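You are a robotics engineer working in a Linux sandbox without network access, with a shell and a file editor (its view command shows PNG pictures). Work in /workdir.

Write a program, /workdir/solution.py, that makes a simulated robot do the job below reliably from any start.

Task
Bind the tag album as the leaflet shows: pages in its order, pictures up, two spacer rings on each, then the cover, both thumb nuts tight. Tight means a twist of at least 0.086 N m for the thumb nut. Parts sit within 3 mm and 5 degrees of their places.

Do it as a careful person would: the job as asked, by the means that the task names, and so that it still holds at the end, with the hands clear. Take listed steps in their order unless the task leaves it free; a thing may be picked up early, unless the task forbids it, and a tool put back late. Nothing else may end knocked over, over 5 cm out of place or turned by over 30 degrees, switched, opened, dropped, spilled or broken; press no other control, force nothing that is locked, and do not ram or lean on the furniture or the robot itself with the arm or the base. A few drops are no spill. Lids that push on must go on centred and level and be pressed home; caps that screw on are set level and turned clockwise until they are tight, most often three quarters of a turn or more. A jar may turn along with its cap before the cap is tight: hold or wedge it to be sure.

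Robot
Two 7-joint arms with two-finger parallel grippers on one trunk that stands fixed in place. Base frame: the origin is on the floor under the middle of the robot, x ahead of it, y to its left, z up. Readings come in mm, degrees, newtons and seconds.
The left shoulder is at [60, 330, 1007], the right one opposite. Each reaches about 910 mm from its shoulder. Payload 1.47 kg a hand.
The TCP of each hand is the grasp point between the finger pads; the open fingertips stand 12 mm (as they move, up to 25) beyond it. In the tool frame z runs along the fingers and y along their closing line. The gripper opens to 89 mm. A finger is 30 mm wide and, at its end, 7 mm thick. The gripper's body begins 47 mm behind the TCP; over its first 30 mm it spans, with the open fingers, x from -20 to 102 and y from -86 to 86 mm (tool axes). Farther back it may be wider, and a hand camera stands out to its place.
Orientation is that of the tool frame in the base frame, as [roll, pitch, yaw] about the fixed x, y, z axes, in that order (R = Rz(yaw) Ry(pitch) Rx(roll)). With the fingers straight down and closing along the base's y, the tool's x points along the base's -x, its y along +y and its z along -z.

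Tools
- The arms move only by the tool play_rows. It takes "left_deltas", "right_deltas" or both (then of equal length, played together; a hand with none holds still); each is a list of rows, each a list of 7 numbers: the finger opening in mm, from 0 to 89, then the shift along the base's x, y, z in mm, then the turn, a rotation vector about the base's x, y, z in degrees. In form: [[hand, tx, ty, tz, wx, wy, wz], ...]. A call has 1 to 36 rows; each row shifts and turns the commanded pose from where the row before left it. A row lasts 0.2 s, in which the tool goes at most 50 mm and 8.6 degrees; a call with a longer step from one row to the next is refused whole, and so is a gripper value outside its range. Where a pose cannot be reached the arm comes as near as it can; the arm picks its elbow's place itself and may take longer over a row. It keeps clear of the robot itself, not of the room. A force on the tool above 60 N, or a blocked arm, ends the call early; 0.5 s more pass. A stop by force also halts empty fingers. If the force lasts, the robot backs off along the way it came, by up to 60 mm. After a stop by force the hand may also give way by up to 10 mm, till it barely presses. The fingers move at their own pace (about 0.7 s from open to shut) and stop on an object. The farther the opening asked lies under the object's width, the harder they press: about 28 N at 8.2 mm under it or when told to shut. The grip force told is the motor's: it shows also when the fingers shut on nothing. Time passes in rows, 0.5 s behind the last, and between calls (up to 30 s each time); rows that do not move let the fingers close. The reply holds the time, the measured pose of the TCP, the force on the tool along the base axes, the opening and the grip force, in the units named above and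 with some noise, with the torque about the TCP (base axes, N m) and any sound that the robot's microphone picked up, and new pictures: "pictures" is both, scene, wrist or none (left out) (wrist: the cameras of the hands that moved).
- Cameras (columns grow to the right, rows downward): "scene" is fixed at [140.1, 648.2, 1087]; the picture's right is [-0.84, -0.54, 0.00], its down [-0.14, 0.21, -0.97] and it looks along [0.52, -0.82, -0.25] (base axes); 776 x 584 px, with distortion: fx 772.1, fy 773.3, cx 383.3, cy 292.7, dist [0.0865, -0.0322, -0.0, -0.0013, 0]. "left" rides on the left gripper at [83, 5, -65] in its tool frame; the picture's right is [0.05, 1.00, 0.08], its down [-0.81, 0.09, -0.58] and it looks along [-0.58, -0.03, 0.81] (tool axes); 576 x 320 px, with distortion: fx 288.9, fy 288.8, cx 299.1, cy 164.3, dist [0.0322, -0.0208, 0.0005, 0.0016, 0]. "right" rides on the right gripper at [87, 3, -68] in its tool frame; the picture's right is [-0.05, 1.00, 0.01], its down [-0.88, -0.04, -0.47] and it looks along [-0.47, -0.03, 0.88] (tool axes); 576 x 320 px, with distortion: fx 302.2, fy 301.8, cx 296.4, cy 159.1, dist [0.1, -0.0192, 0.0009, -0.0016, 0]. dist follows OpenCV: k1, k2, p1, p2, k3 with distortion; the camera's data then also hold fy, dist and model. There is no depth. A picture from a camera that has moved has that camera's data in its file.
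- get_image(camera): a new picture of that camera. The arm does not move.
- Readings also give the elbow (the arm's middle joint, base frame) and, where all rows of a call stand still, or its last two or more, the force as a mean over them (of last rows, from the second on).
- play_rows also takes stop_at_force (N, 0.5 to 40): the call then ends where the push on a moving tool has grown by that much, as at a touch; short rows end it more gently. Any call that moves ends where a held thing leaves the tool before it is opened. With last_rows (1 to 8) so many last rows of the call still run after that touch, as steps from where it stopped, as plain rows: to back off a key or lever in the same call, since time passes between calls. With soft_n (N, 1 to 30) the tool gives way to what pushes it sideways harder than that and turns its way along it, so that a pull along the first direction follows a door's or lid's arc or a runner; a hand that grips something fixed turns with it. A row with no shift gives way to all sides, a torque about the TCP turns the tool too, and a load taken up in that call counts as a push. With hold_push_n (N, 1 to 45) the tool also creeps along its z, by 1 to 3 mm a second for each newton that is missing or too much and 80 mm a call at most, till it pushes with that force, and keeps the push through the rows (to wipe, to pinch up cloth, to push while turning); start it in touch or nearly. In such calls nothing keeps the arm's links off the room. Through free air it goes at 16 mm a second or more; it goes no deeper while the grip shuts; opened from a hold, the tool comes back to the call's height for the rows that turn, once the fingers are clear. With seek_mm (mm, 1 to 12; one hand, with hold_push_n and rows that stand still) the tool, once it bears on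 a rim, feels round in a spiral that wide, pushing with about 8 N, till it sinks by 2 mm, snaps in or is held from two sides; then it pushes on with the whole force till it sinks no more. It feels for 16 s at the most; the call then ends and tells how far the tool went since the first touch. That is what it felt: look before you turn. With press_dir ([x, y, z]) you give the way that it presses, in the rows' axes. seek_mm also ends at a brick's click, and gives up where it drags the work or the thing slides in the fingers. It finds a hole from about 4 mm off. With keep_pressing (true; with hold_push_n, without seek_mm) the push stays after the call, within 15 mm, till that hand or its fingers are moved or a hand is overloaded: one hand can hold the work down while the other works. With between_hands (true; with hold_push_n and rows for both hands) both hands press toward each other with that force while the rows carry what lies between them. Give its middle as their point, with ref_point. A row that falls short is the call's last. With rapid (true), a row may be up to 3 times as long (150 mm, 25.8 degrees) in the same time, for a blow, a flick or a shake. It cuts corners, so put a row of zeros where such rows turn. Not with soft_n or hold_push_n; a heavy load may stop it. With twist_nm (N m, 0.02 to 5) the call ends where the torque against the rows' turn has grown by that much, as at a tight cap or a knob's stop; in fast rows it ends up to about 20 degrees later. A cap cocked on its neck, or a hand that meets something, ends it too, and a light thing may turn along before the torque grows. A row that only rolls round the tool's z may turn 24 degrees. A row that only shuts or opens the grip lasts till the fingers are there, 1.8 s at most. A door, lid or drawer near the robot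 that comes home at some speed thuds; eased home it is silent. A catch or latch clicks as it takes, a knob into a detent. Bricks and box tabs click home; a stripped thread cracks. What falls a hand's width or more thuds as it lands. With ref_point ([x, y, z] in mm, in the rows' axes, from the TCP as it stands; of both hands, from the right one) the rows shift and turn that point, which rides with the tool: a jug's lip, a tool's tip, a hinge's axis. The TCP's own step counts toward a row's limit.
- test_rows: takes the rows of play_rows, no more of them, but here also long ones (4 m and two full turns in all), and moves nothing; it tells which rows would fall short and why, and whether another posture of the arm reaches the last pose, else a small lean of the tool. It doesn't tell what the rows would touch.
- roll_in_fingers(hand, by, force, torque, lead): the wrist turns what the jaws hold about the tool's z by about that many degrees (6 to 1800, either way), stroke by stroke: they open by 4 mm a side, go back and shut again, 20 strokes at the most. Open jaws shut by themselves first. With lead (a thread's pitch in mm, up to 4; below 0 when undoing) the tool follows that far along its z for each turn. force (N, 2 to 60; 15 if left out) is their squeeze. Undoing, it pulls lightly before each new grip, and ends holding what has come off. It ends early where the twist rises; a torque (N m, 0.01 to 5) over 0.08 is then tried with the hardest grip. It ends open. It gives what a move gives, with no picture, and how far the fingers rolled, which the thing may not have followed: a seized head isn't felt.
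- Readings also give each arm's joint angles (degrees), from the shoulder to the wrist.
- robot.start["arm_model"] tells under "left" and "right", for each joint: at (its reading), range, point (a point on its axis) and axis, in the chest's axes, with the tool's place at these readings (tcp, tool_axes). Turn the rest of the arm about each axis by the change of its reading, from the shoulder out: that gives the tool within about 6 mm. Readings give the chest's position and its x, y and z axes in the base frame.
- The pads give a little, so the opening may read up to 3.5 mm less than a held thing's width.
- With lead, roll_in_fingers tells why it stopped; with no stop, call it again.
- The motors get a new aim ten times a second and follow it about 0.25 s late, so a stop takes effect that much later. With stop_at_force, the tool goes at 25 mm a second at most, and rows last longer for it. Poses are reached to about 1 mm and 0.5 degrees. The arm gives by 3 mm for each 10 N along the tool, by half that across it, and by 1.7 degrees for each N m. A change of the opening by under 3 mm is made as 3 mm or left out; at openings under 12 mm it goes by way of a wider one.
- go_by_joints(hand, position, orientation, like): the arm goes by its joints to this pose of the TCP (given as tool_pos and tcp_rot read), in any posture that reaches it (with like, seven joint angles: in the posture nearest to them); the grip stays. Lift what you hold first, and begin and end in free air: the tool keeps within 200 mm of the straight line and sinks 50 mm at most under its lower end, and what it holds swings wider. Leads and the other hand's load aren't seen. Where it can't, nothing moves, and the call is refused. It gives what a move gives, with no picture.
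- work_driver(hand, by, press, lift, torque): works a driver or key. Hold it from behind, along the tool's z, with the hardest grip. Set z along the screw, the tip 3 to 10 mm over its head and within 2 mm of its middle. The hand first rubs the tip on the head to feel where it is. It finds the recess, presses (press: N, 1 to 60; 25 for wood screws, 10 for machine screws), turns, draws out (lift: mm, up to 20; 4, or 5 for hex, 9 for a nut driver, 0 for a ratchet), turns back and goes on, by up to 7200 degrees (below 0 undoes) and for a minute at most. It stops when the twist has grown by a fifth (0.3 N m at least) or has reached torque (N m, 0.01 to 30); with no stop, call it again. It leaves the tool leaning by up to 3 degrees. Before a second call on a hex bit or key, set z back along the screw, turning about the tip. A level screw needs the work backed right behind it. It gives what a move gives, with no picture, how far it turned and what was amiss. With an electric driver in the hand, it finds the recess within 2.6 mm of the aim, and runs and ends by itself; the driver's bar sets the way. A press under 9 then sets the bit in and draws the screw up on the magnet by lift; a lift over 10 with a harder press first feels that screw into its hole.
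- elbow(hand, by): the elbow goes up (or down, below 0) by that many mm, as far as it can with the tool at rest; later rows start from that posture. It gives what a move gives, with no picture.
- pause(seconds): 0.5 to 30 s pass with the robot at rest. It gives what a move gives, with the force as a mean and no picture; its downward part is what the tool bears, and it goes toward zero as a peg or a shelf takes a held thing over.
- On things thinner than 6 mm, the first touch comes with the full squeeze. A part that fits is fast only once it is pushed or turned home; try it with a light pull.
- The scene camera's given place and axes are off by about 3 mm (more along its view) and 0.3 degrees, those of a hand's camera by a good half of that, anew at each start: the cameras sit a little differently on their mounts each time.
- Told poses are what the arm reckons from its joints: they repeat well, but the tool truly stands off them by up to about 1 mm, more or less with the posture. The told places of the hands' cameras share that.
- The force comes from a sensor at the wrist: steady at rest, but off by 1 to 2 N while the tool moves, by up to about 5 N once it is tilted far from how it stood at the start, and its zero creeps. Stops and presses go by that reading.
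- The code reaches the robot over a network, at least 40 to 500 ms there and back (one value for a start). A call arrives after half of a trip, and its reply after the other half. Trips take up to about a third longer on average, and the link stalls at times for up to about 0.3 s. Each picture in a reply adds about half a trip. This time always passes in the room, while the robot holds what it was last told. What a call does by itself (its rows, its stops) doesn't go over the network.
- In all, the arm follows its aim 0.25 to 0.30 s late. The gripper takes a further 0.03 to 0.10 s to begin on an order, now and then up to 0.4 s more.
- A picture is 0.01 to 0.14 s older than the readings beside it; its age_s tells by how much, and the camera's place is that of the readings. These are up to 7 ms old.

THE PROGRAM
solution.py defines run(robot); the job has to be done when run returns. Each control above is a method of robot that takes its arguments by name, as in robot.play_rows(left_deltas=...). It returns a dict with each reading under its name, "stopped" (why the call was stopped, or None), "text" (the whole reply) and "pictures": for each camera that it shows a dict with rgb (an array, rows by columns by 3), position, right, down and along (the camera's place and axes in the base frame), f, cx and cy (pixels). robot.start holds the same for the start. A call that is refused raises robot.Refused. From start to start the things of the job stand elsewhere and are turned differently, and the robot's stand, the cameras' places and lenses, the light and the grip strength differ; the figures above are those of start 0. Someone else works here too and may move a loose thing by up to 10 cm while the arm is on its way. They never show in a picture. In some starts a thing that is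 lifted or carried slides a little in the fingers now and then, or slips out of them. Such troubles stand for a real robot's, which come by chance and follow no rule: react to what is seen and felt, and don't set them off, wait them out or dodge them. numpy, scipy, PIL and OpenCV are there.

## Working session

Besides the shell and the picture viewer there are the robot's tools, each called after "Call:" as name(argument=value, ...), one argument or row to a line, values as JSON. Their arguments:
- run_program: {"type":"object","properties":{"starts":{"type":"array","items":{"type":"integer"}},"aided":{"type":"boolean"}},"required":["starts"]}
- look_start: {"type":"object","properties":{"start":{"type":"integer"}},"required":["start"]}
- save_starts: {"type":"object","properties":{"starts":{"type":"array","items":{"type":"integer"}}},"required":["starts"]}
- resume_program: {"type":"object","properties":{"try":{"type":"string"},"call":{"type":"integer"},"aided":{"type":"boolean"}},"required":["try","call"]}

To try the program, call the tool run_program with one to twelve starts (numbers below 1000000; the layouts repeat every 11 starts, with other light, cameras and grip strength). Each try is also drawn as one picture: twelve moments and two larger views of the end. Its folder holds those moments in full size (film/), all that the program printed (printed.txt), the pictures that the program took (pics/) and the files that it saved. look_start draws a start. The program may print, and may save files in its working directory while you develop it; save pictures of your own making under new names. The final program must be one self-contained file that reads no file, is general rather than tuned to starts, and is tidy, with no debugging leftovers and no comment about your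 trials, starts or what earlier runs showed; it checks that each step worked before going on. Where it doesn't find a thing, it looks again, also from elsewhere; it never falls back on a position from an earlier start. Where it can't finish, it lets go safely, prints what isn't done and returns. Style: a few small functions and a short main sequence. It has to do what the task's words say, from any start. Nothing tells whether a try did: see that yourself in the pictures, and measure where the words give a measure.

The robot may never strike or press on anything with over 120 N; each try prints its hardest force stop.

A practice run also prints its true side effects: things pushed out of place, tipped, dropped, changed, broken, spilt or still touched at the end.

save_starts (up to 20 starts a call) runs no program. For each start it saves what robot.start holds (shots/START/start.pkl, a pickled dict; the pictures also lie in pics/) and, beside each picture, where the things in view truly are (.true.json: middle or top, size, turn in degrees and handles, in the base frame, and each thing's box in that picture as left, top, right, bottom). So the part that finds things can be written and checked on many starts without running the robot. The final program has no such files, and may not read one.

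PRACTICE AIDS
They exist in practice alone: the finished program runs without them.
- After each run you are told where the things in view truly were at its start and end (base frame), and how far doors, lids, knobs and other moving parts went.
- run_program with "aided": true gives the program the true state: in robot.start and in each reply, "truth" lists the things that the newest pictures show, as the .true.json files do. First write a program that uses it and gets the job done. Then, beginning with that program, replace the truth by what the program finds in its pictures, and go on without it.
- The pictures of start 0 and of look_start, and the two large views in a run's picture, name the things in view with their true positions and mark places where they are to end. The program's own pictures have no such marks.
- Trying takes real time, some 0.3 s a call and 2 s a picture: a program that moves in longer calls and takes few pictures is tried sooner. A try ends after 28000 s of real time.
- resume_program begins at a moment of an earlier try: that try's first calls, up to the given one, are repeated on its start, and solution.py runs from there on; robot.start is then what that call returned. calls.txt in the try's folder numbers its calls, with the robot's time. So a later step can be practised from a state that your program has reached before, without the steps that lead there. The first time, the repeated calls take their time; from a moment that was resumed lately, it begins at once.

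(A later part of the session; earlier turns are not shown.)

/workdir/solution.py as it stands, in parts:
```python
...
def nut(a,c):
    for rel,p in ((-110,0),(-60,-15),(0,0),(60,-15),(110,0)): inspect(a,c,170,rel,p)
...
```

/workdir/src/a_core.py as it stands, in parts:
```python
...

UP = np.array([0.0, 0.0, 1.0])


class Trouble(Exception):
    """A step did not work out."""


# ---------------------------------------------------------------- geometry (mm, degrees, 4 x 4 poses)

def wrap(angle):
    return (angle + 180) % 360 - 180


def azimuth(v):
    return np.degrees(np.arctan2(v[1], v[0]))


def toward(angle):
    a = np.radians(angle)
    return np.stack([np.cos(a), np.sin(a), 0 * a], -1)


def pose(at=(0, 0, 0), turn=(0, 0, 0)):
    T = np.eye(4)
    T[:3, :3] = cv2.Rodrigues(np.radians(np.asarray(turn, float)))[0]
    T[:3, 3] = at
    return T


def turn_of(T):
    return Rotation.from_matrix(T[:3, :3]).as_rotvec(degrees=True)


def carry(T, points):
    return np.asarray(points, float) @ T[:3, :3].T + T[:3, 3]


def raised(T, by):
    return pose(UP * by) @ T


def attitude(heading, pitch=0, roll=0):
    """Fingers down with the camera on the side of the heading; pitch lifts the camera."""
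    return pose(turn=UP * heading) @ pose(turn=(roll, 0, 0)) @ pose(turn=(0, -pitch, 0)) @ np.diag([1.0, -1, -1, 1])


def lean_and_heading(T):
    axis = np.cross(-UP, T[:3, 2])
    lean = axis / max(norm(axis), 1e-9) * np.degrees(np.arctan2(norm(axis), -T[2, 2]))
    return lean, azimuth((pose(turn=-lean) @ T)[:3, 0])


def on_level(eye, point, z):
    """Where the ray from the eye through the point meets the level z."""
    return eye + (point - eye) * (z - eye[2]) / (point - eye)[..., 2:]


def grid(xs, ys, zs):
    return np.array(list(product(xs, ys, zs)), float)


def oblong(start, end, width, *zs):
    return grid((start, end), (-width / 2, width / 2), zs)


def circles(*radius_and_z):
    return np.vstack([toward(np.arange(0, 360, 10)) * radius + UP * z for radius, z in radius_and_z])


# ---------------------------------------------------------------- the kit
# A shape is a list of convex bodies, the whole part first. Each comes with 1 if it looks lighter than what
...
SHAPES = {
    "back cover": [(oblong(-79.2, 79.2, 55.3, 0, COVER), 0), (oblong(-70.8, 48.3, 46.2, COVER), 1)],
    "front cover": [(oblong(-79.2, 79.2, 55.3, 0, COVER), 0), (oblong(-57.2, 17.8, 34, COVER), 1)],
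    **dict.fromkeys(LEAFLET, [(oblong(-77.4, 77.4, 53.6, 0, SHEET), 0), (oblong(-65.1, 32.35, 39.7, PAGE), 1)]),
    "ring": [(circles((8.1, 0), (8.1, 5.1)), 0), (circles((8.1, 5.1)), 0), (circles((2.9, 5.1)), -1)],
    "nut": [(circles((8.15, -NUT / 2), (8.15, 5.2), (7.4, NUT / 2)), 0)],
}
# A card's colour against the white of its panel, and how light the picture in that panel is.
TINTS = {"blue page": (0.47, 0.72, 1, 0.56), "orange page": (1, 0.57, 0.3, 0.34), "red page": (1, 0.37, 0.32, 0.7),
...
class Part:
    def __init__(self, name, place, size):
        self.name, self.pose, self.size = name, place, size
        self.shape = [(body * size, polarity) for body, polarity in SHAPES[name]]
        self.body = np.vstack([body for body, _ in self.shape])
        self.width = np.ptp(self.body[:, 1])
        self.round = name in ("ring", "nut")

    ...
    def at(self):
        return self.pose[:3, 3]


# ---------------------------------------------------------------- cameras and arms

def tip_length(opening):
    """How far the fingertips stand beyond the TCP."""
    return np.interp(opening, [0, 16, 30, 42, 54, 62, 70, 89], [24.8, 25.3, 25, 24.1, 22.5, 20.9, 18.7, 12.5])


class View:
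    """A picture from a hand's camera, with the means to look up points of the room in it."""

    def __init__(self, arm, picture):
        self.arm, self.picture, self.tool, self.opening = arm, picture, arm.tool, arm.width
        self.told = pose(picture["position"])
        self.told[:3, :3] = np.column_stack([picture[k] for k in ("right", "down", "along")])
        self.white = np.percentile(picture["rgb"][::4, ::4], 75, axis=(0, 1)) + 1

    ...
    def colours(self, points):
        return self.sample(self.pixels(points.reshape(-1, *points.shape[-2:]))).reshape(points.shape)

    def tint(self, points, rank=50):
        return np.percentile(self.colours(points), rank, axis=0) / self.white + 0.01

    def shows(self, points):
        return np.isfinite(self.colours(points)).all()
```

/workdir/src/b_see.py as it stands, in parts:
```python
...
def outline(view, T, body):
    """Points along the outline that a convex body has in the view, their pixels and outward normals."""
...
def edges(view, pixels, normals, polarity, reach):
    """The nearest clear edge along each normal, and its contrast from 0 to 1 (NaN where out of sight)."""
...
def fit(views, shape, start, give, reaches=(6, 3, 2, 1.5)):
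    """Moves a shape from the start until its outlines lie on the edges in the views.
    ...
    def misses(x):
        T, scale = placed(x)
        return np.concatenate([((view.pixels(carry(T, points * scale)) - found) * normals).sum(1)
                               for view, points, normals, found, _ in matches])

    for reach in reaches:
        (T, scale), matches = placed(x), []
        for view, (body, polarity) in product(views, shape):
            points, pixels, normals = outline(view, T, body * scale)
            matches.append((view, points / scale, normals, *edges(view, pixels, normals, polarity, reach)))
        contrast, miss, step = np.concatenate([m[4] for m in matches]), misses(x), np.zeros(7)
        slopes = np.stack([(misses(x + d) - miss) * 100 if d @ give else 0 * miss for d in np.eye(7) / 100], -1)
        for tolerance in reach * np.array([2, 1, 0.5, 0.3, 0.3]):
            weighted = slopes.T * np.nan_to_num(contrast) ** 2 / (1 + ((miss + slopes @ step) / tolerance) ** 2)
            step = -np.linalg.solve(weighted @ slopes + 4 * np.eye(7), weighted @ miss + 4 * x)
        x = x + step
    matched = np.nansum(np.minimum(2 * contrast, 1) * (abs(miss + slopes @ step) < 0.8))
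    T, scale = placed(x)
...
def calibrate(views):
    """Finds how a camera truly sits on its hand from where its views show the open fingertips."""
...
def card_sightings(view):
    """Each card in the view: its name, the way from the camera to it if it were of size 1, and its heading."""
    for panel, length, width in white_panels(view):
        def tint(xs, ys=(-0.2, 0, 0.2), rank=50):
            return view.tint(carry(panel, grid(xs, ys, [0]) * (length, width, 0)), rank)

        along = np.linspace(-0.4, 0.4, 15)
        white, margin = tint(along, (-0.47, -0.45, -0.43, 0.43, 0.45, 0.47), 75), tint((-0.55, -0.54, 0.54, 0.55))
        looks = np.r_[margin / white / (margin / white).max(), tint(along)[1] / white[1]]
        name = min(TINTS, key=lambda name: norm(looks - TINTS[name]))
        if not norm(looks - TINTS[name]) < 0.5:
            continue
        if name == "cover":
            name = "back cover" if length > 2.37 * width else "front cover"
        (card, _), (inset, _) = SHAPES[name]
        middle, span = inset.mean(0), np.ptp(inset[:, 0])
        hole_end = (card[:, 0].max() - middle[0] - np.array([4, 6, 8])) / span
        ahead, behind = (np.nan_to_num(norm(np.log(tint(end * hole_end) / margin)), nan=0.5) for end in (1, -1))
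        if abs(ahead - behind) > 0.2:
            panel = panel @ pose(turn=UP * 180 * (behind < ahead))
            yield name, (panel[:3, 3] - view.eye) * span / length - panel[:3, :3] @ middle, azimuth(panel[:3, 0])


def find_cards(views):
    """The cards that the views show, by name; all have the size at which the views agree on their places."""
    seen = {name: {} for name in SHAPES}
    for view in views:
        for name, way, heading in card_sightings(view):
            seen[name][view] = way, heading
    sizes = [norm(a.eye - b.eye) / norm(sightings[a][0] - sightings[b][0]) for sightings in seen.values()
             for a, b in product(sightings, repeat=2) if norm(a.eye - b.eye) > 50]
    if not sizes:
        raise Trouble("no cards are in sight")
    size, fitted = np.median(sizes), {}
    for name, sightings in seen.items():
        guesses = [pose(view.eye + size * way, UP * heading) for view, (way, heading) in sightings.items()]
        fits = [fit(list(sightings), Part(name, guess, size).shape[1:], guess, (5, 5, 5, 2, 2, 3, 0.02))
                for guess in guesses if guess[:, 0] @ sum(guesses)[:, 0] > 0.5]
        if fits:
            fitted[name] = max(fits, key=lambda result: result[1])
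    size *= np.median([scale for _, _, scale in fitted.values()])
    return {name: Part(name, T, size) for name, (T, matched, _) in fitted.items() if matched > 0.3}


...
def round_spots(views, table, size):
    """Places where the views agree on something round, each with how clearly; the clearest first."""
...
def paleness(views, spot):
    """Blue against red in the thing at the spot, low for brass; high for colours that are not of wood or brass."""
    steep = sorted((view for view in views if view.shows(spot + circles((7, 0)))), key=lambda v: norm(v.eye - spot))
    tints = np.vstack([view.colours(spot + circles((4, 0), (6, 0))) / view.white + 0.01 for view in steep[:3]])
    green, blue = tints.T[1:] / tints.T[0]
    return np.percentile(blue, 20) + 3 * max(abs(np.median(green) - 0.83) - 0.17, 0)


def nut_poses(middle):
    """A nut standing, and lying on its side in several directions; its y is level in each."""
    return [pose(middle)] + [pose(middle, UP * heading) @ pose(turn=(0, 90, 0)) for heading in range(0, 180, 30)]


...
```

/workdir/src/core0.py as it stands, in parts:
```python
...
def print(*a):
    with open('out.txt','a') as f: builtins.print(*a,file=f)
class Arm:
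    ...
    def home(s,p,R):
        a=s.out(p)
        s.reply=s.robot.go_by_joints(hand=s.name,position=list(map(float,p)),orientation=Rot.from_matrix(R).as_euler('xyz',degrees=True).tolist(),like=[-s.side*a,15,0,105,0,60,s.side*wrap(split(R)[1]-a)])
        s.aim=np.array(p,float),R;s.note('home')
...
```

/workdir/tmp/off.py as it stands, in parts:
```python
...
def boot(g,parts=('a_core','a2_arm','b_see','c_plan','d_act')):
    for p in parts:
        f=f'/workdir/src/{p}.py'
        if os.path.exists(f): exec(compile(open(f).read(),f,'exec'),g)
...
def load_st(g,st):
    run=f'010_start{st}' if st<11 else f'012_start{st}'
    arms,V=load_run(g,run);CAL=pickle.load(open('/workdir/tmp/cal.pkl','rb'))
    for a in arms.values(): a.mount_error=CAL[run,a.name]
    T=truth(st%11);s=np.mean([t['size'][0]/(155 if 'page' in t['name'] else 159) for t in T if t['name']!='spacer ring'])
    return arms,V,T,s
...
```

View /workdir/tmp/m.png

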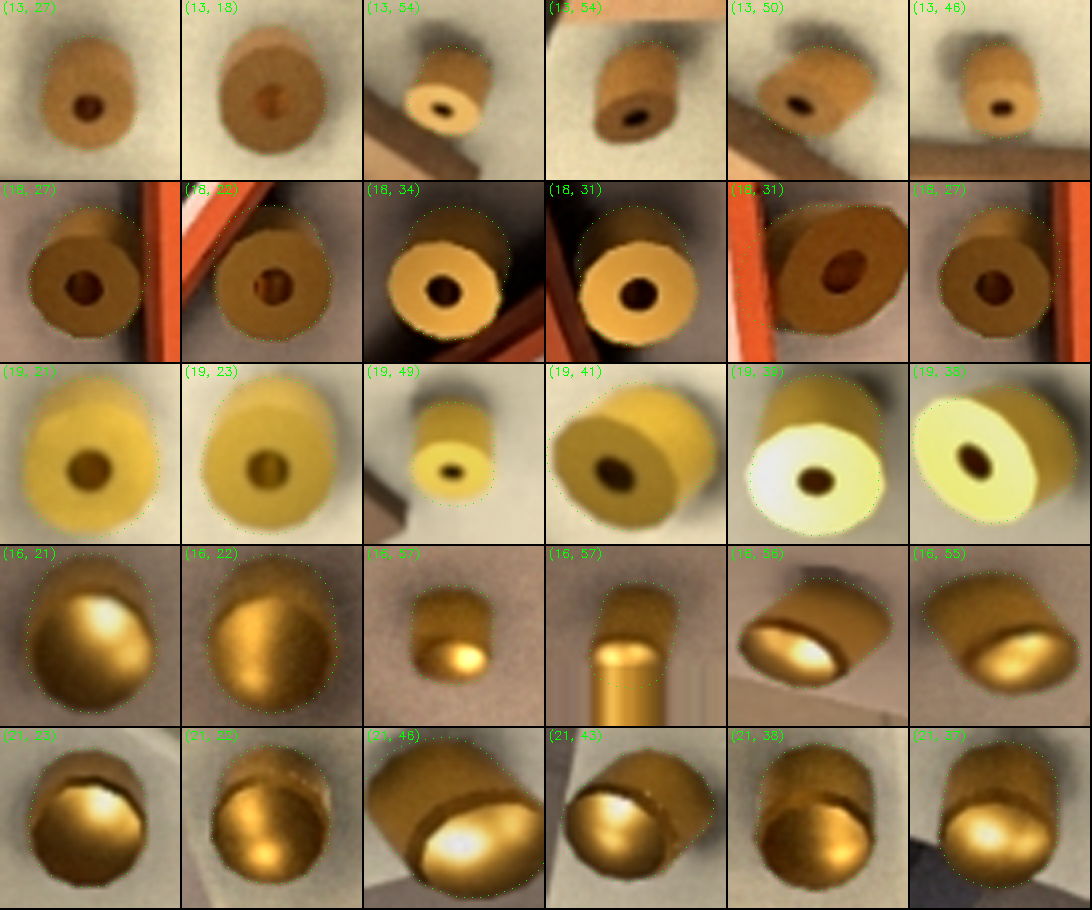

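```bash
cd /workdir && python - <<'E'
p='src/a_core.py';s=open(p).read()
a=s.index('# ---------------------------------------------------------------- the kit');b=s.index('# A card\'s colour')
s=s[:a]+'''def ramp(value, fine, limit):
    """A cost that is 0 up to the fine value and TOO_COSTLY at the limit."""
    return TOO_COSTLY * np.maximum((value - fine) / (limit - fine), 0) ** 2


# ---------------------------------------------------------------- the kit
# The figures hold for a kit of size 1; the size of the kit at hand is measured. A card's x points to its
# holes. Cards and rings have their origin in the underside, a nut in its middle, with the hole toward -z.

LEAFLET = ["blue page", "orange page", "purple page", "yellow page", "red page"]
HOLES = grid([62.7], (-17.8, 17.8), [0])
COVER, SHEET, PAGE, RING, NUT, POST, RAIL = 5, 1.5, 6.7, 5.1, 13.6, 52, 12.3
BODIES = {
    **dict.fromkeys(["back cover", "front cover"], [oblong(-79.2, 79.2, 55.3, 0, COVER)]),
    **dict.fromkeys(LEAFLET, [oblong(-77.4, 77.4, 53.6, 0, SHEET), oblong(-73.7, 39.5, 47.7, PAGE)]),
    "ring": [circles((8.1, 0), (8.1, RING))],
    "nut": [circles((8.2, -NUT / 2), (8.2, 5.2), (7.4, NUT / 2))],
}
# Convex bodies whose outlines show in pictures: with 1 if lighter than their surroundings, -1 if darker, else 0.
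LOOKS = {
    "back cover": [(oblong(-70.8, 48.3, 46.2, COVER), 1)],
    "front cover": [(oblong(-57.2, 17.8, 34, COVER), 1)],
    **dict.fromkeys(LEAFLET, [(oblong(-65.1, 32.35, 39.7, PAGE), 1)]),
    "ring": [(circles((8.1, RING)), 0), (circles((2.9, RING)), -1)],
    "nut": [(BODIES["nut"][0], 0), (circles((7.4, NUT / 2)), 0), (circles((8.2, -NUT / 2)), 0),
            (circles((2.5, -NUT / 2)), -1)],
}
'''+s[b:]
s=s.replace('''        self.shape = [(body * size, polarity) for body, polarity in SHAPES[name]]
        self.body = np.vstack([body for body, _ in self.shape])
''','''        self.looks = [(body * size, polarity) for body, polarity in LOOKS[name]]
        self.body = np.vstack(BODIES[name]) * size
''')
s=s.replace('''        return self.pose[:3, 3]

''','''        return self.pose[:3, 3]

    @property
    def corners(self):
        return carry(self.pose, self.body)

''',1)
s=s.replace('''UP = np.array([0.0, 0.0, 1.0])
''','''UP = np.array([0.0, 0.0, 1.0])
TOO_COSTLY = 10
''')
s=s.replace('''    return np.asarray(points, float) @ T[:3, :3].T + T[:3, 3]
''','''    return np.asarray(points, float) @ T[:3, :3].T + T[:3, 3]


def about(point, turn):
    return pose(point, turn) @ pose(-point)


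def tilt(T):
    return np.degrees(np.arccos(np.clip(T[2, 2], -1, 1)))
''')
s=s.replace('''class View:''','''def hand_points(opening):
    """Points on the fingers and on the front of the gripper, its camera and the wrist, in the tool frame."""
    tip, half = tip_length(opening), opening / 2
    finger = np.vstack([grid(np.linspace(-x, x, 7), (half + 1, half + thick), [tip - back]) for x, thick, back in
                        ((13, 7.4, 0), (15.5, 7.4, 2), (15.5, 7.4, 8), (15.5, 8, 16), (15.5, 10, 25), (15.5, 12, 36),
                         (15.5, 18, 43), (15.5, 24, 50))])
    return np.vstack([finger, finger * (1, -1, 1), grid(range(-20, 21, 10), range(-80, 81, 10), [-47]),
                      grid(range(32, 103, 10), range(-30, 31, 10), [-47]),
                      grid([-45], range(-40, 41, 10), range(-160, -89, 10))])


class View:''')
open(p,'w').write(s)

p='src/b_see.py';s=open(p).read()
s=s.replace('''            points, pixels, normals = outline(view, T, body * scale)
            matches.append((view, points / scale, normals, *edges(view, pixels, normals, polarity, reach)))''','''            if np.ptp(body[:, 2]) or carry(inv(T), view.eye)[2] * body[0, 2] > body[0, 2] ** 2:
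                points, pixels, normals = outline(view, T, body * scale)
                matches.append((view, points / scale, normals, *edges(view, pixels, normals, polarity, reach)))''')
s=s.replace('''        (card, _), (inset, _) = SHAPES[name]
''','''        card, (inset, _) = BODIES[name][0], LOOKS[name][0]
''')
s=s.replace('for name in SHAPES}','for name in LOOKS}').replace('Part(name, guess, size).shape[1:]','Part(name, guess, size).looks')
s=s[:s.index('def nut_poses')]+'''def find_round_parts(views, spots, size, wood):
    """The rings among the spots, and what may be nuts, the likeliest first; wood is the paleness of a ring."""
    rings, nuts = [], []
    for spot, clear in spots:
        pale = paleness(views, spot) / wood
        if clear > 0.66 and 0.78 < pale < 1.4:
            rings.append(Part("ring", pose(spot - UP * RING), size))
        elif clear - max(pale, 0.6) > -0.25:
            nuts.append((max(pale, 0.6) - clear, Part("nut", pose(spot - UP * 3), size)))
    return rings, [nut for _, nut in sorted(nuts, key=lambda pair: pair[0])]


def refit(views, part):
    """Corrects the pose of a part from close views."""
    if part.round:
        starts, give = [raised(part.pose, by) for by in (0, -4, 4)], (4, 4, 4, 20 * (45 < tilt(part.pose) < 135))
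    else:
        starts, give = [part.pose], (5, 5, 5, 3, 3, 3)
    T, matched, _ = max((fit(views, part.looks, start, give, reaches) for start in starts
                         for reaches in ((5, 3, 2, 1.5), (12, 8, 5, 3, 2, 1.5))), key=lambda result: result[1])
    dbg('refit', part.name, matched, (T - part.pose)[:3, 3], turn_of(inv(part.pose) @ T), [v.id for v in views])
    if matched < 0.5:
        raise Trouble(f"the {part.name} is not where it should be")
    part.pose = T


def read_nut(views, nut):
    """Finds out whether a nut stands or lies, and which end has the hole."""
    starts = [pose(nut.at + UP * by, (turn, 0, 0)) for by in (-4, 0, 4) for turn in (0, 180)]
    starts += [pose(nut.at, UP * heading) @ pose(turn=(0, 90, 0)) for heading in range(0, 360, 30)]
    nut.pose = max((fit(views, nut.looks, start, (4, 4, 4, 20 * (abs(start[2, 2]) < 0.5)), (10, 6, 4, 3, 2, 1.5))
                    for start in starts), key=lambda result: result[1])[0]
    hole_in_top = 0
    for view in views:
        facing = nut.pose[:3, 2] @ (view.eye - nut.at) / norm(view.eye - nut.at)
        middle, rim = (view.tint(carry(nut.pose, circles((radius, np.sign(facing) * NUT / 2)) * nut.size), 25).sum()
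                       for radius in (1.3, 4.8))
        hole_in_top += np.nan_to_num(0.9 - middle / rim).clip(-0.15, 0.3) * facing ** 3
    if hole_in_top > 0:
        nut.pose = nut.pose @ pose(turn=(0, 180, 0))
    dbg('read_nut', nut.at, nut.pose[:3, 2], hole_in_top)
    refit(views, nut)


def roughness(views, points):
    """How much the colour varies among the points in the nearest view that shows them."""
    for view in sorted(views, key=lambda view: norm(view.eye - points[0]))[:4]:
        if view.shows(points):
            return np.ptp(np.log(view.colours(points) + 15), axis=0).max()
    return 1
'''
open(p,'w').write(s)
E
cat > src/a2_arm.py <<'E'


class Arm:
    def __init__(self, robot, name):
        self.robot, self.name, self.reply = robot, name, robot.start
        self.side = 1 if name == "left" else -1
        self.shoulder = np.add(robot.start["chest position"], robot.start["arm_model"][name]["point"][0])
        self.home = pose(self.shoulder + (460, 150 * self.side, 0)) @ attitude(0, 10)
        self.aim, self.grip, self.mount_error = self.tool, self.width, np.eye(4)
        self.mount = inv(self.tool) @ View(self, robot.start["pictures"][name]).told
        self.clear_level = self.held = self.hold = self.taken_at = None

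    def read(self, what):
        return np.array(self.reply[f"{self.name}_{what}"], float)

    @property
    def tool(self):
        turn = Rotation.from_euler("xyz", self.read("tcp_rot"), degrees=True)
        return pose(self.read("tool_pos"), turn.as_rotvec(degrees=True))

    @property
    def width(self):
        return float(self.read("width"))

    def outward(self, point):
        return azimuth(point - self.shoulder)

    def distance(self, point):
        return norm((point - self.shoulder)[:2])

    def posture(self, T):
        """For poses of the tool: how much farther the arm could stretch, and how its wrist is bent and twisted."""
        span = np.einsum("...i,...ij", self.shoulder - T[..., :3, 3], T[..., :3, :3])
        span = span - span * (76, 76, 0) / norm(span[..., :2], axis=-1, keepdims=True) + UP * 246.8
        length = norm(span, axis=-1, keepdims=True)
        elbow = 0.55 * span + T[..., 2, :3] * np.sqrt(np.maximum(298 ** 2 - (0.46 * length) ** 2, 0))
        x, y, z = np.moveaxis(-elbow, -1, 0)
        return 647.5 - length[..., 0], azimuth((z, np.hypot(x, y))), abs(azimuth((x, y)))

    def strain(self, T):
        slack, bend, twist = self.posture(T)
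        return ramp(slack, 25, 4) + ramp(bend, 50, 22) + ramp(twist, 100, 150)

    def wrist_turn(self, T):
        """The heading counted from the middle of the last joint's range."""
        return wrap(lean_and_heading(T)[1] - self.outward(T[:3, 3]))

    def way(self, start, goal, step):
        """Poses from the start to the goal that turn the way round which the wrist can go."""
        ends = [np.r_[T[:3, 3], lean_and_heading(T)[0], self.outward(T[:3, 3]) + self.wrist_turn(T)]
                for T in (start, goal)]
        change = ends[1] - ends[0]
        count = int(max(norm(change[:3]) / step, (norm(change[3:6]) + abs(change[6])) / min(step, 8))) + 1
        return [pose(c[:3], c[3:6]) @ attitude(c[6]) for c in np.linspace(*ends, count + 1)[1:]]

    def move(self, *goals, grip=None, step=35, rest=0, pictures="none", **options):
        """Goes through the goals; returns whether a stop ended the move."""
        self.grip, rows = self.grip if grip is None else float(np.clip(grip, 0, 89)), []
        for goal in goals:
            for T in self.way(self.aim, goal, step):
                rows.append(np.r_[self.grip, (T - self.aim)[:3, 3], turn_of(T @ inv(self.aim))].tolist())
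                self.aim = T
        rows += [[self.grip, 0, 0, 0, 0, 0, 0]] * max(rest, not rows)
        while rows:
            part, rows = rows[:36], rows[36:]
            self.reply = self.robot.play_rows(**{f"{self.name}_deltas": part}, **options,
                                              pictures="none" if rows else pictures)
            if self.reply["stopped"] or "out of reach" in self.reply["text"]:
                dbg(self.reply["text"][:400])
                self.aim = self.tool
                if not (options and self.reply["stopped"]):
                    raise Trouble(f"the {self.name} arm was stopped on its way")
                return True
        return False

    def unwind(self):
        """Goes home by the joints, into the posture with the elbow up."""
        at, turn = self.home[:3, 3], Rotation.from_matrix(self.home[:3, :3]).as_euler("xyz", degrees=True)
        like = np.array([-self.side * self.outward(at), 15, 0, 105, 0, 60, self.side * self.wrist_turn(self.home)])
        self.reply = self.robot.go_by_joints(hand=self.name, position=at.tolist(), orientation=turn.tolist(),
                                             like=like.tolist())
        self.aim = self.home

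    def hovering(self, T):
        """The pose, raised if need be till the hand and what it holds are clear above all things."""
        points = hand_points(self.grip)
        if self.held:
            points = np.r_[points, carry(self.hold, self.held.body)]
        return raised(T, max(self.clear_level - carry(T, points)[:, 2].min(), 0))

    def route(self, goal):
        """Poses that lead straight up, across within the arm's reach, and straight down to the goal."""
        start, end = self.hovering(self.aim), self.hovering(goal)
        across = [self.hovering(T) for T in self.way(start, end, 35)[2:-1:3]]
        return [start, *(pose(toward(self.outward(T[:3, 3])) * min(self.posture(T)[0] - 10, 0)) @ T for T in across),
                end, goal]

    def settle(self, goal, point):
        """Comes down onto the goal again, with a better aim, till the point that rides with the tool is right."""
        for _ in range(4):
            miss = goal @ inv(self.tool)
            dbg('settle', carry(miss, point) - point, turn_of(miss))
            if norm((carry(miss, point) - point) * (1, 1, 0.5)) < 0.45:
                return
            self.move(raised(miss @ self.aim, 4), miss @ self.aim, step=4.5, rest=1)

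    def feel(self, shift, force=3):
        """Moves on gently; returns how far short of the whole shift a touch has stopped it."""
        goal = pose(shift) @ self.tool
        self.move(pose(shift) @ self.aim, step=1.5, stop_at_force=force)
        return (goal - self.tool)[:3, 3] @ shift / norm(shift) if self.reply["stopped"] else 0

    def look(self, *goals, **options):
        self.move(*goals, rest=2, pictures="wrist", **options)
        return View(self, self.reply["pictures"][self.name])

    def sighting(self, point, T, ray):
        """The pose, shifted sideways till the camera sees the point along the ray of the tool frame."""
        eye = (T @ self.mount @ self.mount_error)[:3, 3]
        return pose(point - on_level(eye, eye + T[:3, :3] @ ray, point[2])) @ T

    def study(self, point, T, **options):
        """Two views of a point with the tool turned as in the pose, so that the arm's own errors cancel there."""
        rays = grid((-0.25, -0.4, -0.6), np.linspace(-0.75, 0.75, 7), [1])
        if self.held and not self.held.round:
            rays = rays[abs(rays[:, 1]) > 0.4]
        poses = np.array([self.sighting(point, self.hovering(T), ray) for ray in rays])
        steep = -rays @ T[2, :3] / norm(rays, axis=1)
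        cost = self.strain(poses) + ramp(steep, 1, 0.4) + ramp(norm(rays - (-0.43, 0, 1), axis=1), 0, 2)
        pairs = cost + cost[:, None] + ramp(norm(rays - rays[:, None], axis=2), 0.7, 0.15)
        chosen = poses[list(np.unravel_index(pairs.argmin(), pairs.shape))]
        dbg('study', *rays[list(np.unravel_index(pairs.argmin(), pairs.shape))], pairs.min())
        return [self.look(*self.route(T), **options) for T in sorted(chosen, key=lambda T: norm(T - self.aim))]
E
cat > src/c_plan.py <<'E'


# ---------------------------------------------------------------- what lies where

class Bench:
    """The arms and what they know of the things on the table."""

    def __init__(self, robot):
        self.arms = [Arm(robot, "left"), Arm(robot, "right")]
        self.size = self.table = self.wood = self.album = None
        self.cards, self.rings, self.nuts, self.views, self.bumps = {}, [], [], [], []
        self.bound, self.skew, self.surveys = [("back cover", pose())], 0, 0

    @property
    def top(self):
        """The uppermost card of the album and its place in it."""
        name, place = [(name, place) for name, place in self.bound if name in self.cards][-1]
        return self.cards[name], place

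    @property
    def hinge(self):
        return HOLES.mean(0) * self.size

    @property
    def turner(self):
        """The arm on the side of the posts."""
        return self.arms[int(self.album[1, 0] < 0)]

    def park(self, but=None):
        for arm in self.arms:
            if arm is not but and norm(arm.aim - arm.home) > 1:
                arm.move(*arm.route(arm.home))

    def survey(self):
        """Looks over the whole table, from other places each time, and finds all parts."""
        views, offset = [], 30 * toward(137 * self.surveys) * (self.surveys > 0)
        self.surveys += 1
        for arm in self.arms:
            arm.unwind()
            for x, y in ((2, 2), (1, 2), (0, 2), (0, 1), (0, 0), (1, 0), (1, 1), (2, 1), (2, 0)):
                point = offset + (890 - 150 * x, arm.side * (90 + 190 * y), arm.shoulder[2] - 250)
                T = pose(point + UP * (200 + 6 * x)) @ attitude(0, 36 - 9 * x)
                views.append(arm.look(arm.sighting(point, T, (-0.4, 0, 1)), grip=89))
            arm.move(arm.home)
            if self.album is None:
                calibrate(views[-9:])
        self.take_stock(views)

    def take_stock(self, views):
        cards = find_cards(views)
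        top = [name for name, _ in self.bound if name not in ("ring", "nut")][-1]
        if top not in cards:
            raise Trouble(f"the {top} is not in sight")
        if self.album is None:
            self.size, self.table = cards[top].size, np.median([card.at[2] for card in cards.values()]) - RAIL
        for arm in self.arms:
            arm.clear_level = self.table + 85
        self.views, self.cards = views, {name: Part(name, card.pose, self.size) for name, card in cards.items()}
        self.follow_top()
        spots = [(spot, clear) for spot, clear in round_spots(views, self.table, self.size)
                 if norm((carry(self.album, HOLES * self.size) - spot)[:, :2], axis=1).min() > 12]
        self.wood = self.wood or np.median([paleness(views, spot) for spot, _ in spots[:9]])
        self.rings, self.nuts = find_round_parts(views, spots, self.size, self.wood)
        dbg('stock', self.size, self.table, {n: c.at for n, c in self.cards.items()}, len(self.rings), [n.at for n in self.nuts])

    def follow_top(self):
        card, place = self.top
        self.album = card.pose @ about(self.hinge, -UP * self.skew) @ inv(place)

    def find_posts(self, views):
        """Corrects the pose of the album from close views of its top card and its posts."""
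        refit(views, self.top[0])
        self.follow_top()
        foot = self.top[1][2, 3] / self.size + PAGE
        post = circles((2, foot), (2, POST - 3), (1.3, POST))
        old = self.album
        self.album, m, _ = fit(views, [((post + hole) * self.size, 0) for hole in HOLES], self.album,
                         (0.5, 0.5, 0.3), (3, 2, 1.5))
        dbg('posts', m, (inv(old) @ self.album)[:3, 3], carry(self.album, self.hinge + UP * POST * self.size), azimuth(self.album[:3, 0]), self.album[:2, 2] * 57.3)

    def relief(self, without):
        """A function that tells for poses of the tool how far some points that ride with it are above all things."""
        posts = [(circles((5, POST)) + hole) * self.size for hole in HOLES]
        solids = [carry(self.album, body) for body in [oblong(-101, 101, 100, 0)] + posts] + self.bumps
        solids += [ring.at + circles((30, -7)) for ring in self.rings]
        parts = [Part(name, self.album @ place, self.size) for name, place in self.bound]
        for part in parts + [*self.cards.values(), *self.rings, *self.nuts[:2]]:
            solids += [carry(part.pose, body * self.size) for body in BODIES[part.name] if part is not without]
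        ground = np.full((1600, 1200), self.table, np.float32)
        for solid in sorted(solids, key=lambda solid: solid[:, 2].max()):
            hull = cv2.convexHull(np.int32(solid[:, :2] + (0, 800)))
            cv2.fillConvexPoly(ground, hull, max(solid[:, 2].max(), self.table))
        ground = cv2.blur(cv2.dilate(ground, np.ones((5, 5))), (5, 5))

        def gap(T, points):
            x, y, z = np.moveaxis(T[..., :3, :3] @ points.T + T[..., :3, 3:], -2, 0)
            return (z - ground[np.int32(y + 800).clip(0, 1599), np.int32(x).clip(0, 1199)]).min(-1)

        return gap

    def free_spots(self):
        """Bare places on the table between the things."""
        things = np.vstack([part.corners for part in [*self.cards.values(), *self.rings]])
        hull = cv2.convexHull(np.float32(things[:, :2]))
        patch = circles((6, 0), (15, 0), (24, 0), (32, 0))
        rough = {(x, y, z): roughness(self.views, patch + (x, y, z))
                 for x, y, z in grid(range(450, 850, 20), range(-400, 401, 20), [self.table])
                 if cv2.pointPolygonTest(hull, (x, y), True) > 0}
        return [np.array(spot) for spot in rough if rough[spot] < min(rough.values()) + 0.2]


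# ---------------------------------------------------------------- choosing a grasp

def card_grasps(bench, card):
    """Poses of the tool in the card's frame that pinch its long edges, with their costs."""
    edge, tip = BODIES[card.name][0][:, 2].max() * card.size, tip_length(card.width)
    for along in np.arange(-60, 31, 6) * card.size:
        beside = [grid(along + np.arange(-19, 20), [side * (card.width / 2 + 6)], [0]) for side in (1, -1)]
        rails = max(roughness(bench.views, carry(card.pose, line)) for line in beside)
        for heading, pitch, roll, depth in product((0, 180), range(-20, 41, 5), (-7, 0, 7), (4.5, 7.5)):
            sink = depth - 13 * abs(np.sin(np.radians(pitch))) + card.width / 2 * abs(np.radians(roll))
            yield (pose((along, 0, edge)) @ attitude(heading, pitch, roll) @ pose(UP * (sink - tip)),
                   8 * min(rails, 0.5) + (along / 50) ** 2 + (pitch / 35) ** 2 + abs(roll) / 7 + 0.7 * (depth < 5))


def round_grasp(part, pitch, depth, back=0):
    """The pose of the tool in a level frame at the part whose fingers reach that deep below its top."""
    angle = np.radians(pitch)
    lowest = (tip_length(part.width) - 2.5) * np.cos(angle) + 13 * abs(np.sin(angle)) + 2.5
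    return pose((back, 0, part.corners[:, 2].max() - part.at[2] - depth + lowest)) @ attitude(0, pitch)


def round_grasps(part):
    depths = (7, 4) if part.name == "ring" else (9, 6)
    return [(round_grasp(part, pitch, depth), (pitch / 30) ** 2 + 2 * (depth < depths[0]))
            for pitch in range(0, 41, 5) for depth in depths]


def spun(T):
    return [T @ pose(turn=UP * heading) for heading in range(0, 360, 15)]


def plan(bench, arms, part, starts, grasps, goals):
    """The easiest way to take the part at one of its starts to one of its goals: the arm and its two poses."""
    gap, points = bench.relief(part), np.r_[hand_points(part.width + 9), hand_points(part.width)[:224]]
    (grasps, grasp_costs), (goals, goal_costs) = (map(np.array, zip(*pairs)) for pairs in (grasps, goals))
    tools, ways = np.r_[starts, goals][:, None] @ grasps, []
    for arm in arms:
        cost = arm.strain(raised(tools, 60))
        within = cost < 2 * TOO_COSTLY
        cost[within] += ramp(gap(tools[within], points), 2.5, -0.5)
        picks, puts = cost[:len(starts)], cost[len(starts):] + goal_costs[:, None]
        total = picks.min(0) + puts.min(0) + grasp_costs
        best = total.argmin()
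        ways.append((total[best], arm, starts[picks[:, best].argmin()] @ grasps[best],
                     goals[puts[:, best].argmin()] @ grasps[best]))
        plan.info[arm.name] = (picks[:, best].min(), puts[:, best].min(), grasp_costs[best], goal_costs[puts[:, best].argmin()])
    cost, arm, pick, put = min(ways, key=lambda way: way[0])
    G = inv(part.pose) @ pick
    dbg('plan', part.name, part.at.round(), arm.name, round(cost, 1), np.array(plan.info[arm.name]).round(1), 'G', G[:3, 3].round(), np.degrees(np.arcsin(G[2, :2])).round(), round(azimuth(G[:3, 0])),
        'post', np.round(arm.posture(pick)), np.round(arm.posture(put)), 'gap', gap(pick, points).round(1), gap(put, points).round(1), 'tilt', round(tilt(put @ inv(G))))
    if cost > 2 * TOO_COSTLY:
        raise OutOfReach(f"there is no way to take the {part.name}")
    return arm, pick, put


def plan_binding(bench, part, place):
    """Plans to carry a part to where it has just gone onto the posts above its place."""
    onto = bench.album @ pose((*place[:2, 3], POST * bench.size - part.body[:, 2].min() - 6))
    if part.round:
        arms = [bench.turner] if part.name == "nut" else bench.arms
        return plan(bench, arms, part, spun(pose(part.at)), round_grasps(part), [(T, 0) for T in spun(onto)])
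    goals = [(onto @ about(bench.hinge, (roll, lift, 0)), (roll / 4.5) ** 2 + (lift / 4.5) ** 2)
             for roll, lift in product((-7, -3.5, 0, 3.5, 7), (0, 4))]
    return plan(bench, bench.arms, part, [part.pose], card_grasps(bench, part), goals)
E
python - <<'E'
p='/workdir/src/a_core.py';s=open(p).read()
s=s.replace('''    """A step did not work out."""
''','''    """A step did not work out."""


class OutOfReach(Trouble):
    """No grasp will do."""
''')
open(p,'w').write(s)
p='/workdir/tmp/off.py';s=open(p).read()
s=s.replace("    for p in parts:\n","    g.setdefault('dbg',print)\n    for p in parts:\n")
s+='''def bench_of(g,st):
    arms,V,T,s=load_st(g,st)
    b=g['Bench'].__new__(g['Bench']);A=g['Arm'];g['Arm']=lambda r,n:arms[n];b.__init__(None);g['Arm']=A
    for a in b.arms: a.held=None;a.grip=60
    b.take_stock([v for v in V if 'survey' in v.tag]);return b,V,T
'''
open(p,'w').write(s)
E
echo "plan.info = {}" >> src/c_plan.py
cat > tmp/t22.py <<'E'
import sys;sys.path.insert(0,'tmp')
from off import *
import warnings;warnings.simplefilter('ignore')
boot(globals())
for st in range(11,22):
    dbg=lambda *a:0
    b,V,T=bench_of(globals(),st);print('L',st%11,len(b.rings),len(b.nuts));dbg=lambda *a:print(*a[1:])
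    for n in LEAFLET+['front cover']:
        try: plan_binding(b,b.cards[n],pose())
        except OutOfReach: pass
E
time python tmp/t22.py
```

```text
L 0 10 2
blue page [750.  69. 756.] right 6.5 [0.1 3.4 3.  0.6] G [21.  2. 20.] [25. -7.] 177 post [23. 56. 36.] [ 31.  85. 129.] gap 3.2 30.1 tilt 4
orange page [ 631. -462.  755.] right 1.3 [0.  0.  1.3 0. ] G [18.  0. 16.] [ 0. -0.] 0 post [132.  59.  79.] [40. 78. 67.] gap 5.9 35.2 tilt 0
purple page [ 725. -461.  755.] right 0.8 [0.  0.  0.8 0. ] G [ 7.  0. 18.] [-5. -0.] 0 post [ 49.  71. 101.] [36. 81. 65.] gap 5.6 35.3 tilt 0
yellow page [676. 128. 756.] right 3.3 [0.  2.2 1.1 0.6] G [11.  0. 19.] [15.  0.] 180 post [30. 58.  3.] [ 30.  84. 120.] gap 6.9 33.7 tilt 4
red page [616. 174. 756.] right 2.7 [0.  1.9 0.9 0.6] G [15.  0. 18.] [10.  0.] 180 post [29. 65.  2.] [ 38.  80. 119.] gap 7.6 33.6 tilt 4
front cover [ 807. -459.  751.] right 16.2 [13.   0.   3.2  0. ] G [12.  2. 22.] [-20.   7.] -3 post [ 5. 76. 88.] [33. 84. 55.] gap 1.1 35.1 tilt 0
L 1 10 4
blue page [575. 296. 750.] left 1.6 [0.  0.2 1.4 0. ] G [ 0.  0. 19.] [-20.   0.] 0 post [181.  61.  59.] [ 31.  72. 104.] gap 6.1 36.8 tilt 1
orange page [ 576. -280.  747.] left 1.9 [0.  0.  1.9 0. ] G [ 6. -0. 19.] [35.  0.] 180 post [29. 46. 57.] [49. 66. 90.] gap 2.7 36.6 tilt 1
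purple page [673. 312. 750.] left 1.9 [0.  0.1 1.8 0. ] G [ 6.  0. 19.] [-20.  -0.] 0 post [99. 68. 71.] [ 33.  72. 103.] gap 6.4 36.6 tilt 1
yellow page [754. 315. 750.] left 2.4 [0.  0.  2.4 0. ] G [24.  0. 19.] [15.  0.] 180 post [ 27.  78. 100.] [31. 74. 75.] gap 6.4 36.3 tilt 1
red page [ 668. -309.  750.] right 4.3 [0.  0.4 3.9 0. ] G [ 7.  2. 19.] [-20.  -7.] -177 post [120.  62.  57.] [ 29.  65. 107.] gap 2.4 32.9 tilt 1
front cover [ 757. -291.  747.] right 4.2 [0.7 0.2 3.3 0. ] G [-13.   2.  22.] [-20.  -7.] -177 post [44. 70. 70.] [ 36.  64. 105.] gap 1.7 36.7 tilt 1
L 2 10 3
blue page [686. 323. 746.] left 1.7 [0.  0.6 1.1 0.6] G [ 9.  0. 20.] [25.  0.] 180 post [123.  57.  97.] [30. 70. 87.] gap 6.9 31.0 tilt 3
orange page [ 655. -258.  745.] right 3.6 [0.3 0.7 2.6 0.6] G [-22.   0.  20.] [30. -0.] 0 post [130.  63. 112.] [26. 64. 78.] gap 5.8 30.9 tilt 3
purple page [775. 359. 746.] left 13.8 [6.5 6.6 0.7 3.2] G [16.  0. 18.] [-5.  0.] 180 post [ 11.  79. 104.] [20. 76. 69.] gap 6.6 33.1 tilt 8
yellow page [866. 390. 746.] left 146.4 [74.5 70.3  1.7  3.2] G [-3.  0. 20.] [25. -0.] 0 post [-32.  76.  66.] [-23.  97. 117.] gap 6.3 33.9 tilt 8
red page [ 553. -247.  745.] right 5.6 [0.8 1.2 3.6 0.6] G [-7.  2. 20.] [-20.  -7.] -177 post [143.  75.  52.] [ 30.  58. 110.] gap 1.6 27.8 tilt 3
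front cover [ 752. -251.  745.] right 3.1 [0.2 0.1 2.8 0. ] G [-28.   2.  20.] [20.  7.] 3 post [ 47.  68. 109.] [27. 63. 71.] gap 2.4 29.6 tilt 0
L 3 10 2
blue page [601. 383. 756.] left 2.0 [0.  0.4 1.6 0. ] G [19.  0. 19.] [-20.   0.] 0 post [138.  68.  53.] [ 59.  65. 108.] gap 6.1 39.3 tilt 0
orange page [676. 420. 756.] left 0.9 [0.  0.  0.9 0. ] G [-9.  0. 19.] [15.  0.] 180 post [118.  57.  83.] [36. 71. 65.] gap 6.1 39.0 tilt 0
purple page [ 706. -220.  757.] right 14.4 [ 0.8 10.1  3.4  2.4] G [-19.   2.  19.] [35.  7.] 5 post [ 27.  89. 103.] [ 9. 67. 96.] gap 1.6 31.3 tilt 7
yellow page [ 794. -199.  757.] right 14.5 [2.  8.8 3.7 2.4] G [-32.   2.  19.] [35.  7.] 5 post [ 25.  70. 105.] [11. 67. 97.] gap 1.2 31.3 tilt 7
red page [751. 445. 757.] left 0.7 [0.  0.  0.7 0. ] G [-2.  0. 19.] [15.  0.] 180 post [37. 71. 84.] [39. 71. 65.] gap 6.5 39.0 tilt 0
front cover [ 885. -201.  756.] right 201.3 [186.    7.6   7.7   2.4] G [-71.   2.  22.] [20.  7.] 3 post [-64.  82.  92.] [16. 66. 90.] gap 4.9 34.7 tilt 7
L 4 10 2
blue page [761. 216. 741.] left 2.8 [0.  0.6 2.2 0.6] G [ 9.  0. 19.] [40.  0.] 180 post [ 40.  71. 103.] [25. 60. 85.] gap 5.0 33.1 tilt 4
orange page [ 606. -278.  742.] right 1.4 [0.  0.6 0.8 0.6] G [ 7. -0. 19.] [-15.  -0.] 180 post [167.  57.  70.] [ 34.  70. 100.] gap 6.2 33.5 tilt 4
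purple page [ 690. -305.  742.] right 2.1 [0.2 0.  1.9 0. ] G [ 3.  0. 20.] [25. -0.] 0 post [ 84.  70. 110.] [29. 74. 86.] gap 6.6 35.2 tilt 0
yellow page [665. 235. 741.] left 6.7 [2.4 0.6 3.7 0.6] G [ 9.  0. 19.] [40. -0.] 180 post [ 32.  96. 127.] [25. 60. 85.] gap 5.3 33.1 tilt 4
red page [581. 261. 741.] left 5.3 [2.8 0.7 1.8 0.6] G [19.  0. 20.] [35. -0.] 180 post [158.  70. 129.] [24. 62. 81.] gap 5.6 33.4 tilt 4
front cover [ 786. -364.  742.] right 1.1 [0.  0.  1.1 0. ] G [-9. -0. 23.] [25. -0.] 0 post [49. 60. 77.] [31. 74. 87.] gap 9.9 38.7 tilt 0
L 5 10 3
blue page [ 562. -367.  754.] right 1.3 [0.  0.6 0.7 0.6] G [ 8. -0. 19.] [-15.   0.] 180 post [199.  57.  59.] [36. 71. 99.] gap 5.7 35.8 tilt 3
orange page [817. 201. 755.] left 98.5 [75.4 20.5  2.6  3.2] G [ 9. -2. 17.] [30.  7.] -176 post [-32.  88. 104.] [ 1. 75. 71.] gap 0.2 38.6 tilt 8
purple page [ 753. -387.  754.] right 3.8 [0.5 1.7 1.7 0.6] G [22.  0. 18.] [-10.   0.] 180 post [24. 80. 71.] [ 26.  75. 104.] gap 5.9 35.7 tilt 3
yellow page [716. 187. 754.] left 21.0 [ 7.9 11.1  2.   3.2] G [13.  0. 19.] [-20.   0.] 0 post [10. 92. 60.] [ 12.  66. 111.] gap 6.8 37.5 tilt 8
red page [621. 184. 754.] left 5.0 [0.1 1.2 3.7 0.6] G [38.  2. 19.] [-20.   7.] -3 post [62. 86. 58.] [ 29.  60. 110.] gap 2.2 32.0 tilt 3
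front cover [ 658. -396.  753.] right 1.8 [0.  0.  1.8 0. ] G [-8.  0. 23.] [25. -0.] 0 post [130.  61. 105.] [32. 76. 87.] gap 8.9 41.9 tilt 0
L 6 10 2
blue page [687. 298. 757.] left 3.0 [0.  0.  2.9 0. ] G [19.  2. 19.] [20. -7.] 177 post [140.  52.  69.] [29. 66. 77.] gap 2.4 31.1 tilt 1
orange page [ 680. -340.  756.] right 3.0 [0.2 0.1 2.7 0. ] G [-23.  -0.  20.] [30. -0.] 0 post [110.  66. 109.] [28. 72. 83.] gap 5.7 35.0 tilt 1
purple page [615. 337. 757.] left 3.8 [0.  0.7 3.  0.6] G [ 1.  2. 19.] [-20.   7.] -3 post [131.  70.  33.] [ 36.  60. 104.] gap 2.4 29.6 tilt 3
yellow page [767. 252. 757.] left 7.2 [0.2 3.  4.1 1.4] G [-9.  2. 18.] [-10.   7.] -1 post [27. 75. 57.] [ 25.  65. 111.] gap 2.2 34.0 tilt 5
red page [ 593. -312.  757.] right 2.1 [0.  0.8 1.3 0.6] G [-19.   0.  20.] [-20.   0.] 180 post [185.  56.  69.] [ 30.  70. 103.] gap 6.4 33.4 tilt 3
front cover [ 756. -392.  757.] right 3.4 [0.  0.2 3.2 0. ] G [ 5. -0. 23.] [35.  0.] 0 post [ 35.  76. 101.] [26. 71. 84.] gap 9.5 39.1 tilt 1
L 7 10 4
blue page [ 659. -166.  757.] right 4.3 [0.1 1.2 2.9 0.6] G [-13.   2.  19.] [-20.  -7.] -177 post [28. 94. 60.] [ 32.  58. 111.] gap 3.6 29.0 tilt 4
orange page [748. 365. 754.] left 4.6 [0.  0.  4.6 0. ] G [35. -0. 19.] [-15.   0.] 0 post [56. 68. 91.] [42. 74. 98.] gap 3.2 34.9 tilt 1
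purple page [656. 369. 753.] left 3.1 [0.  0.  3.1 0. ] G [-7.  0. 19.] [15. -0.] 180 post [135.  57.  95.] [32. 75. 78.] gap 4.0 34.4 tilt 1
yellow page [573. 369. 754.] left 1.1 [0.  0.  1.1 0. ] G [ 5.  0. 19.] [15. -0.] 180 post [223.  46.  95.] [35. 75. 79.] gap 4.2 34.9 tilt 1
red page [ 575. -160.  756.] left 4.1 [0.1 3.4 0.6 2.4] G [ 9.  0. 18.] [10. -0.] 0 post [27. 72. 63.] [ 32.  77. 117.] gap 5.8 31.0 tilt 7
front cover [ 738. -173.  756.] right 3.5 [0.  0.  3.5 0. ] G [-21.   0.  23.] [40.  0.] 0 post [103.  53.  98.] [26. 65. 84.] gap 10.3 38.3 tilt 1
L 8 10 2
blue page [ 671. -185.  759.] left 2.2 [0.  0.  2.2 0. ] G [ 6.  0. 20.] [35.  0.] 180 post [25. 50. 56.] [77. 63. 93.] gap 7.0 37.0 tilt 0
orange page [673. 367. 757.] left 1.0 [0. 0. 1. 0.] G [ 1.  0. 17.] [ 5. -0.] 180 post [108.  63.  90.] [34. 77. 67.] gap 6.0 37.0 tilt 0
purple page [547. 388. 757.] left 2.3 [0.  0.  2.3 0. ] G [ 1. -0. 17.] [5. 0.] 180 post [227.  48. 102.] [34. 77. 67.] gap 6.0 37.0 tilt 0
yellow page [ 582. -224.  756.] right 7.1 [2.  3.4 1.7 2.4] G [-15.   0.  19.] [40.  0.] 0 post [181.  66. 125.] [20. 64. 90.] gap 4.4 33.2 tilt 7
red page [761. 375. 758.] left 2.8 [0.1 1.2 1.6 0.6] G [-25.   0.  16.] [0. 0.] 180 post [27. 77. 98.] [28. 78. 62.] gap 6.1 35.2 tilt 3
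front cover [ 792. -161.  756.] right 130.3 [60.9 67.2  2.2  2.4] G [-1. -2. 20.] [25. -7.] -3 post [-25.  91. 112.] [-23.  84.  71.] gap 0.9 37.6 tilt 7
L 9 10 2
blue page [ 653. -453.  760.] right 1.1 [0.  0.  1.1 0. ] G [ 0.  0. 17.] [-0.  0.] 0 post [118.  61.  69.] [49. 76. 69.] gap 6.4 34.1 tilt 0
orange page [672. 105. 760.] right 5.1 [0.7 2.6 1.8 2.4] G [24.  0. 20.] [-20.  -0.] 0 post [ 26.  68. 111.] [30. 85. 55.] gap 5.9 31.0 tilt 7
purple page [844. 114. 760.] left 9.6 [2.2 0.  7.4 0. ] G [45.  2. 19.] [40. -7.] 174 post [15. 60. 90.] [33. 60. 91.] gap 1.6 30.4 tilt 0
yellow page [ 570. -430.  760.] right 1.2 [0.  0.1 1.1 0. ] G [-3.  0. 19.] [-10.  -0.] 180 post [177.  59.  54.] [ 65.  70. 104.] gap 5.8 34.3 tilt 0
red page [758. 112. 760.] left 5.0 [0.4 0.8 3.8 0.6] G [ 1.  2. 20.] [35. -7.] 175 post [73. 50. 94.] [24. 56. 83.] gap 1.9 29.1 tilt 3
front cover [ 725. -497.  760.] right 1.1 [0.  0.  1.1 0. ] G [18.  0. 20.] [0. 0.] 0 post [33. 76. 79.] [43. 78. 67.] gap 9.3 37.6 tilt 0
L 10 10 2
blue page [589. 358. 747.] left 2.0 [0.  0.1 1.9 0. ] G [ 0.  0. 20.] [-20.   0.] 0 post [145.  69.  46.] [ 43.  70. 104.] gap 6.2 36.1 tilt 0
orange page [ 748. -181.  747.] right 9.5 [1.3 5.6 2.6 2.4] G [-9.  0. 19.] [40. -0.] 0 post [ 16.  84. 106.] [14. 66. 90.] gap 5.9 32.5 tilt 7
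purple page [753. 419. 747.] left 2.6 [0.1 0.6 1.8 0.6] G [19.  0. 16.] [ 0. -0.] 180 post [26. 76. 97.] [31. 76. 64.] gap 6.2 34.6 tilt 3
yellow page [ 653. -195.  747.] right 6.1 [1.1 1.2 3.8 0.6] G [-17.   2.  19.] [30.  7.] 4 post [ 66.  82. 109.] [22. 61. 86.] gap 1.6 30.9 tilt 3
red page [667. 386. 746.] left 3.3 [0.  0.  3.2 0. ] G [25.  0. 20.] [-20.   0.] 0 post [77. 75. 60.] [ 51.  69. 101.] gap 6.3 36.2 tilt 0
front cover [ 836. -137.  747.] left 46.0 [38.5  0.   7.4  0. ] G [45.  2. 22.] [40. -7.] 174 post [-22.  49.  53.] [ 98.  56. 106.] gap 4.5 35.9 tilt 0
real	0m51.366s
user	0m46.739s
sys	0m5.914s
```

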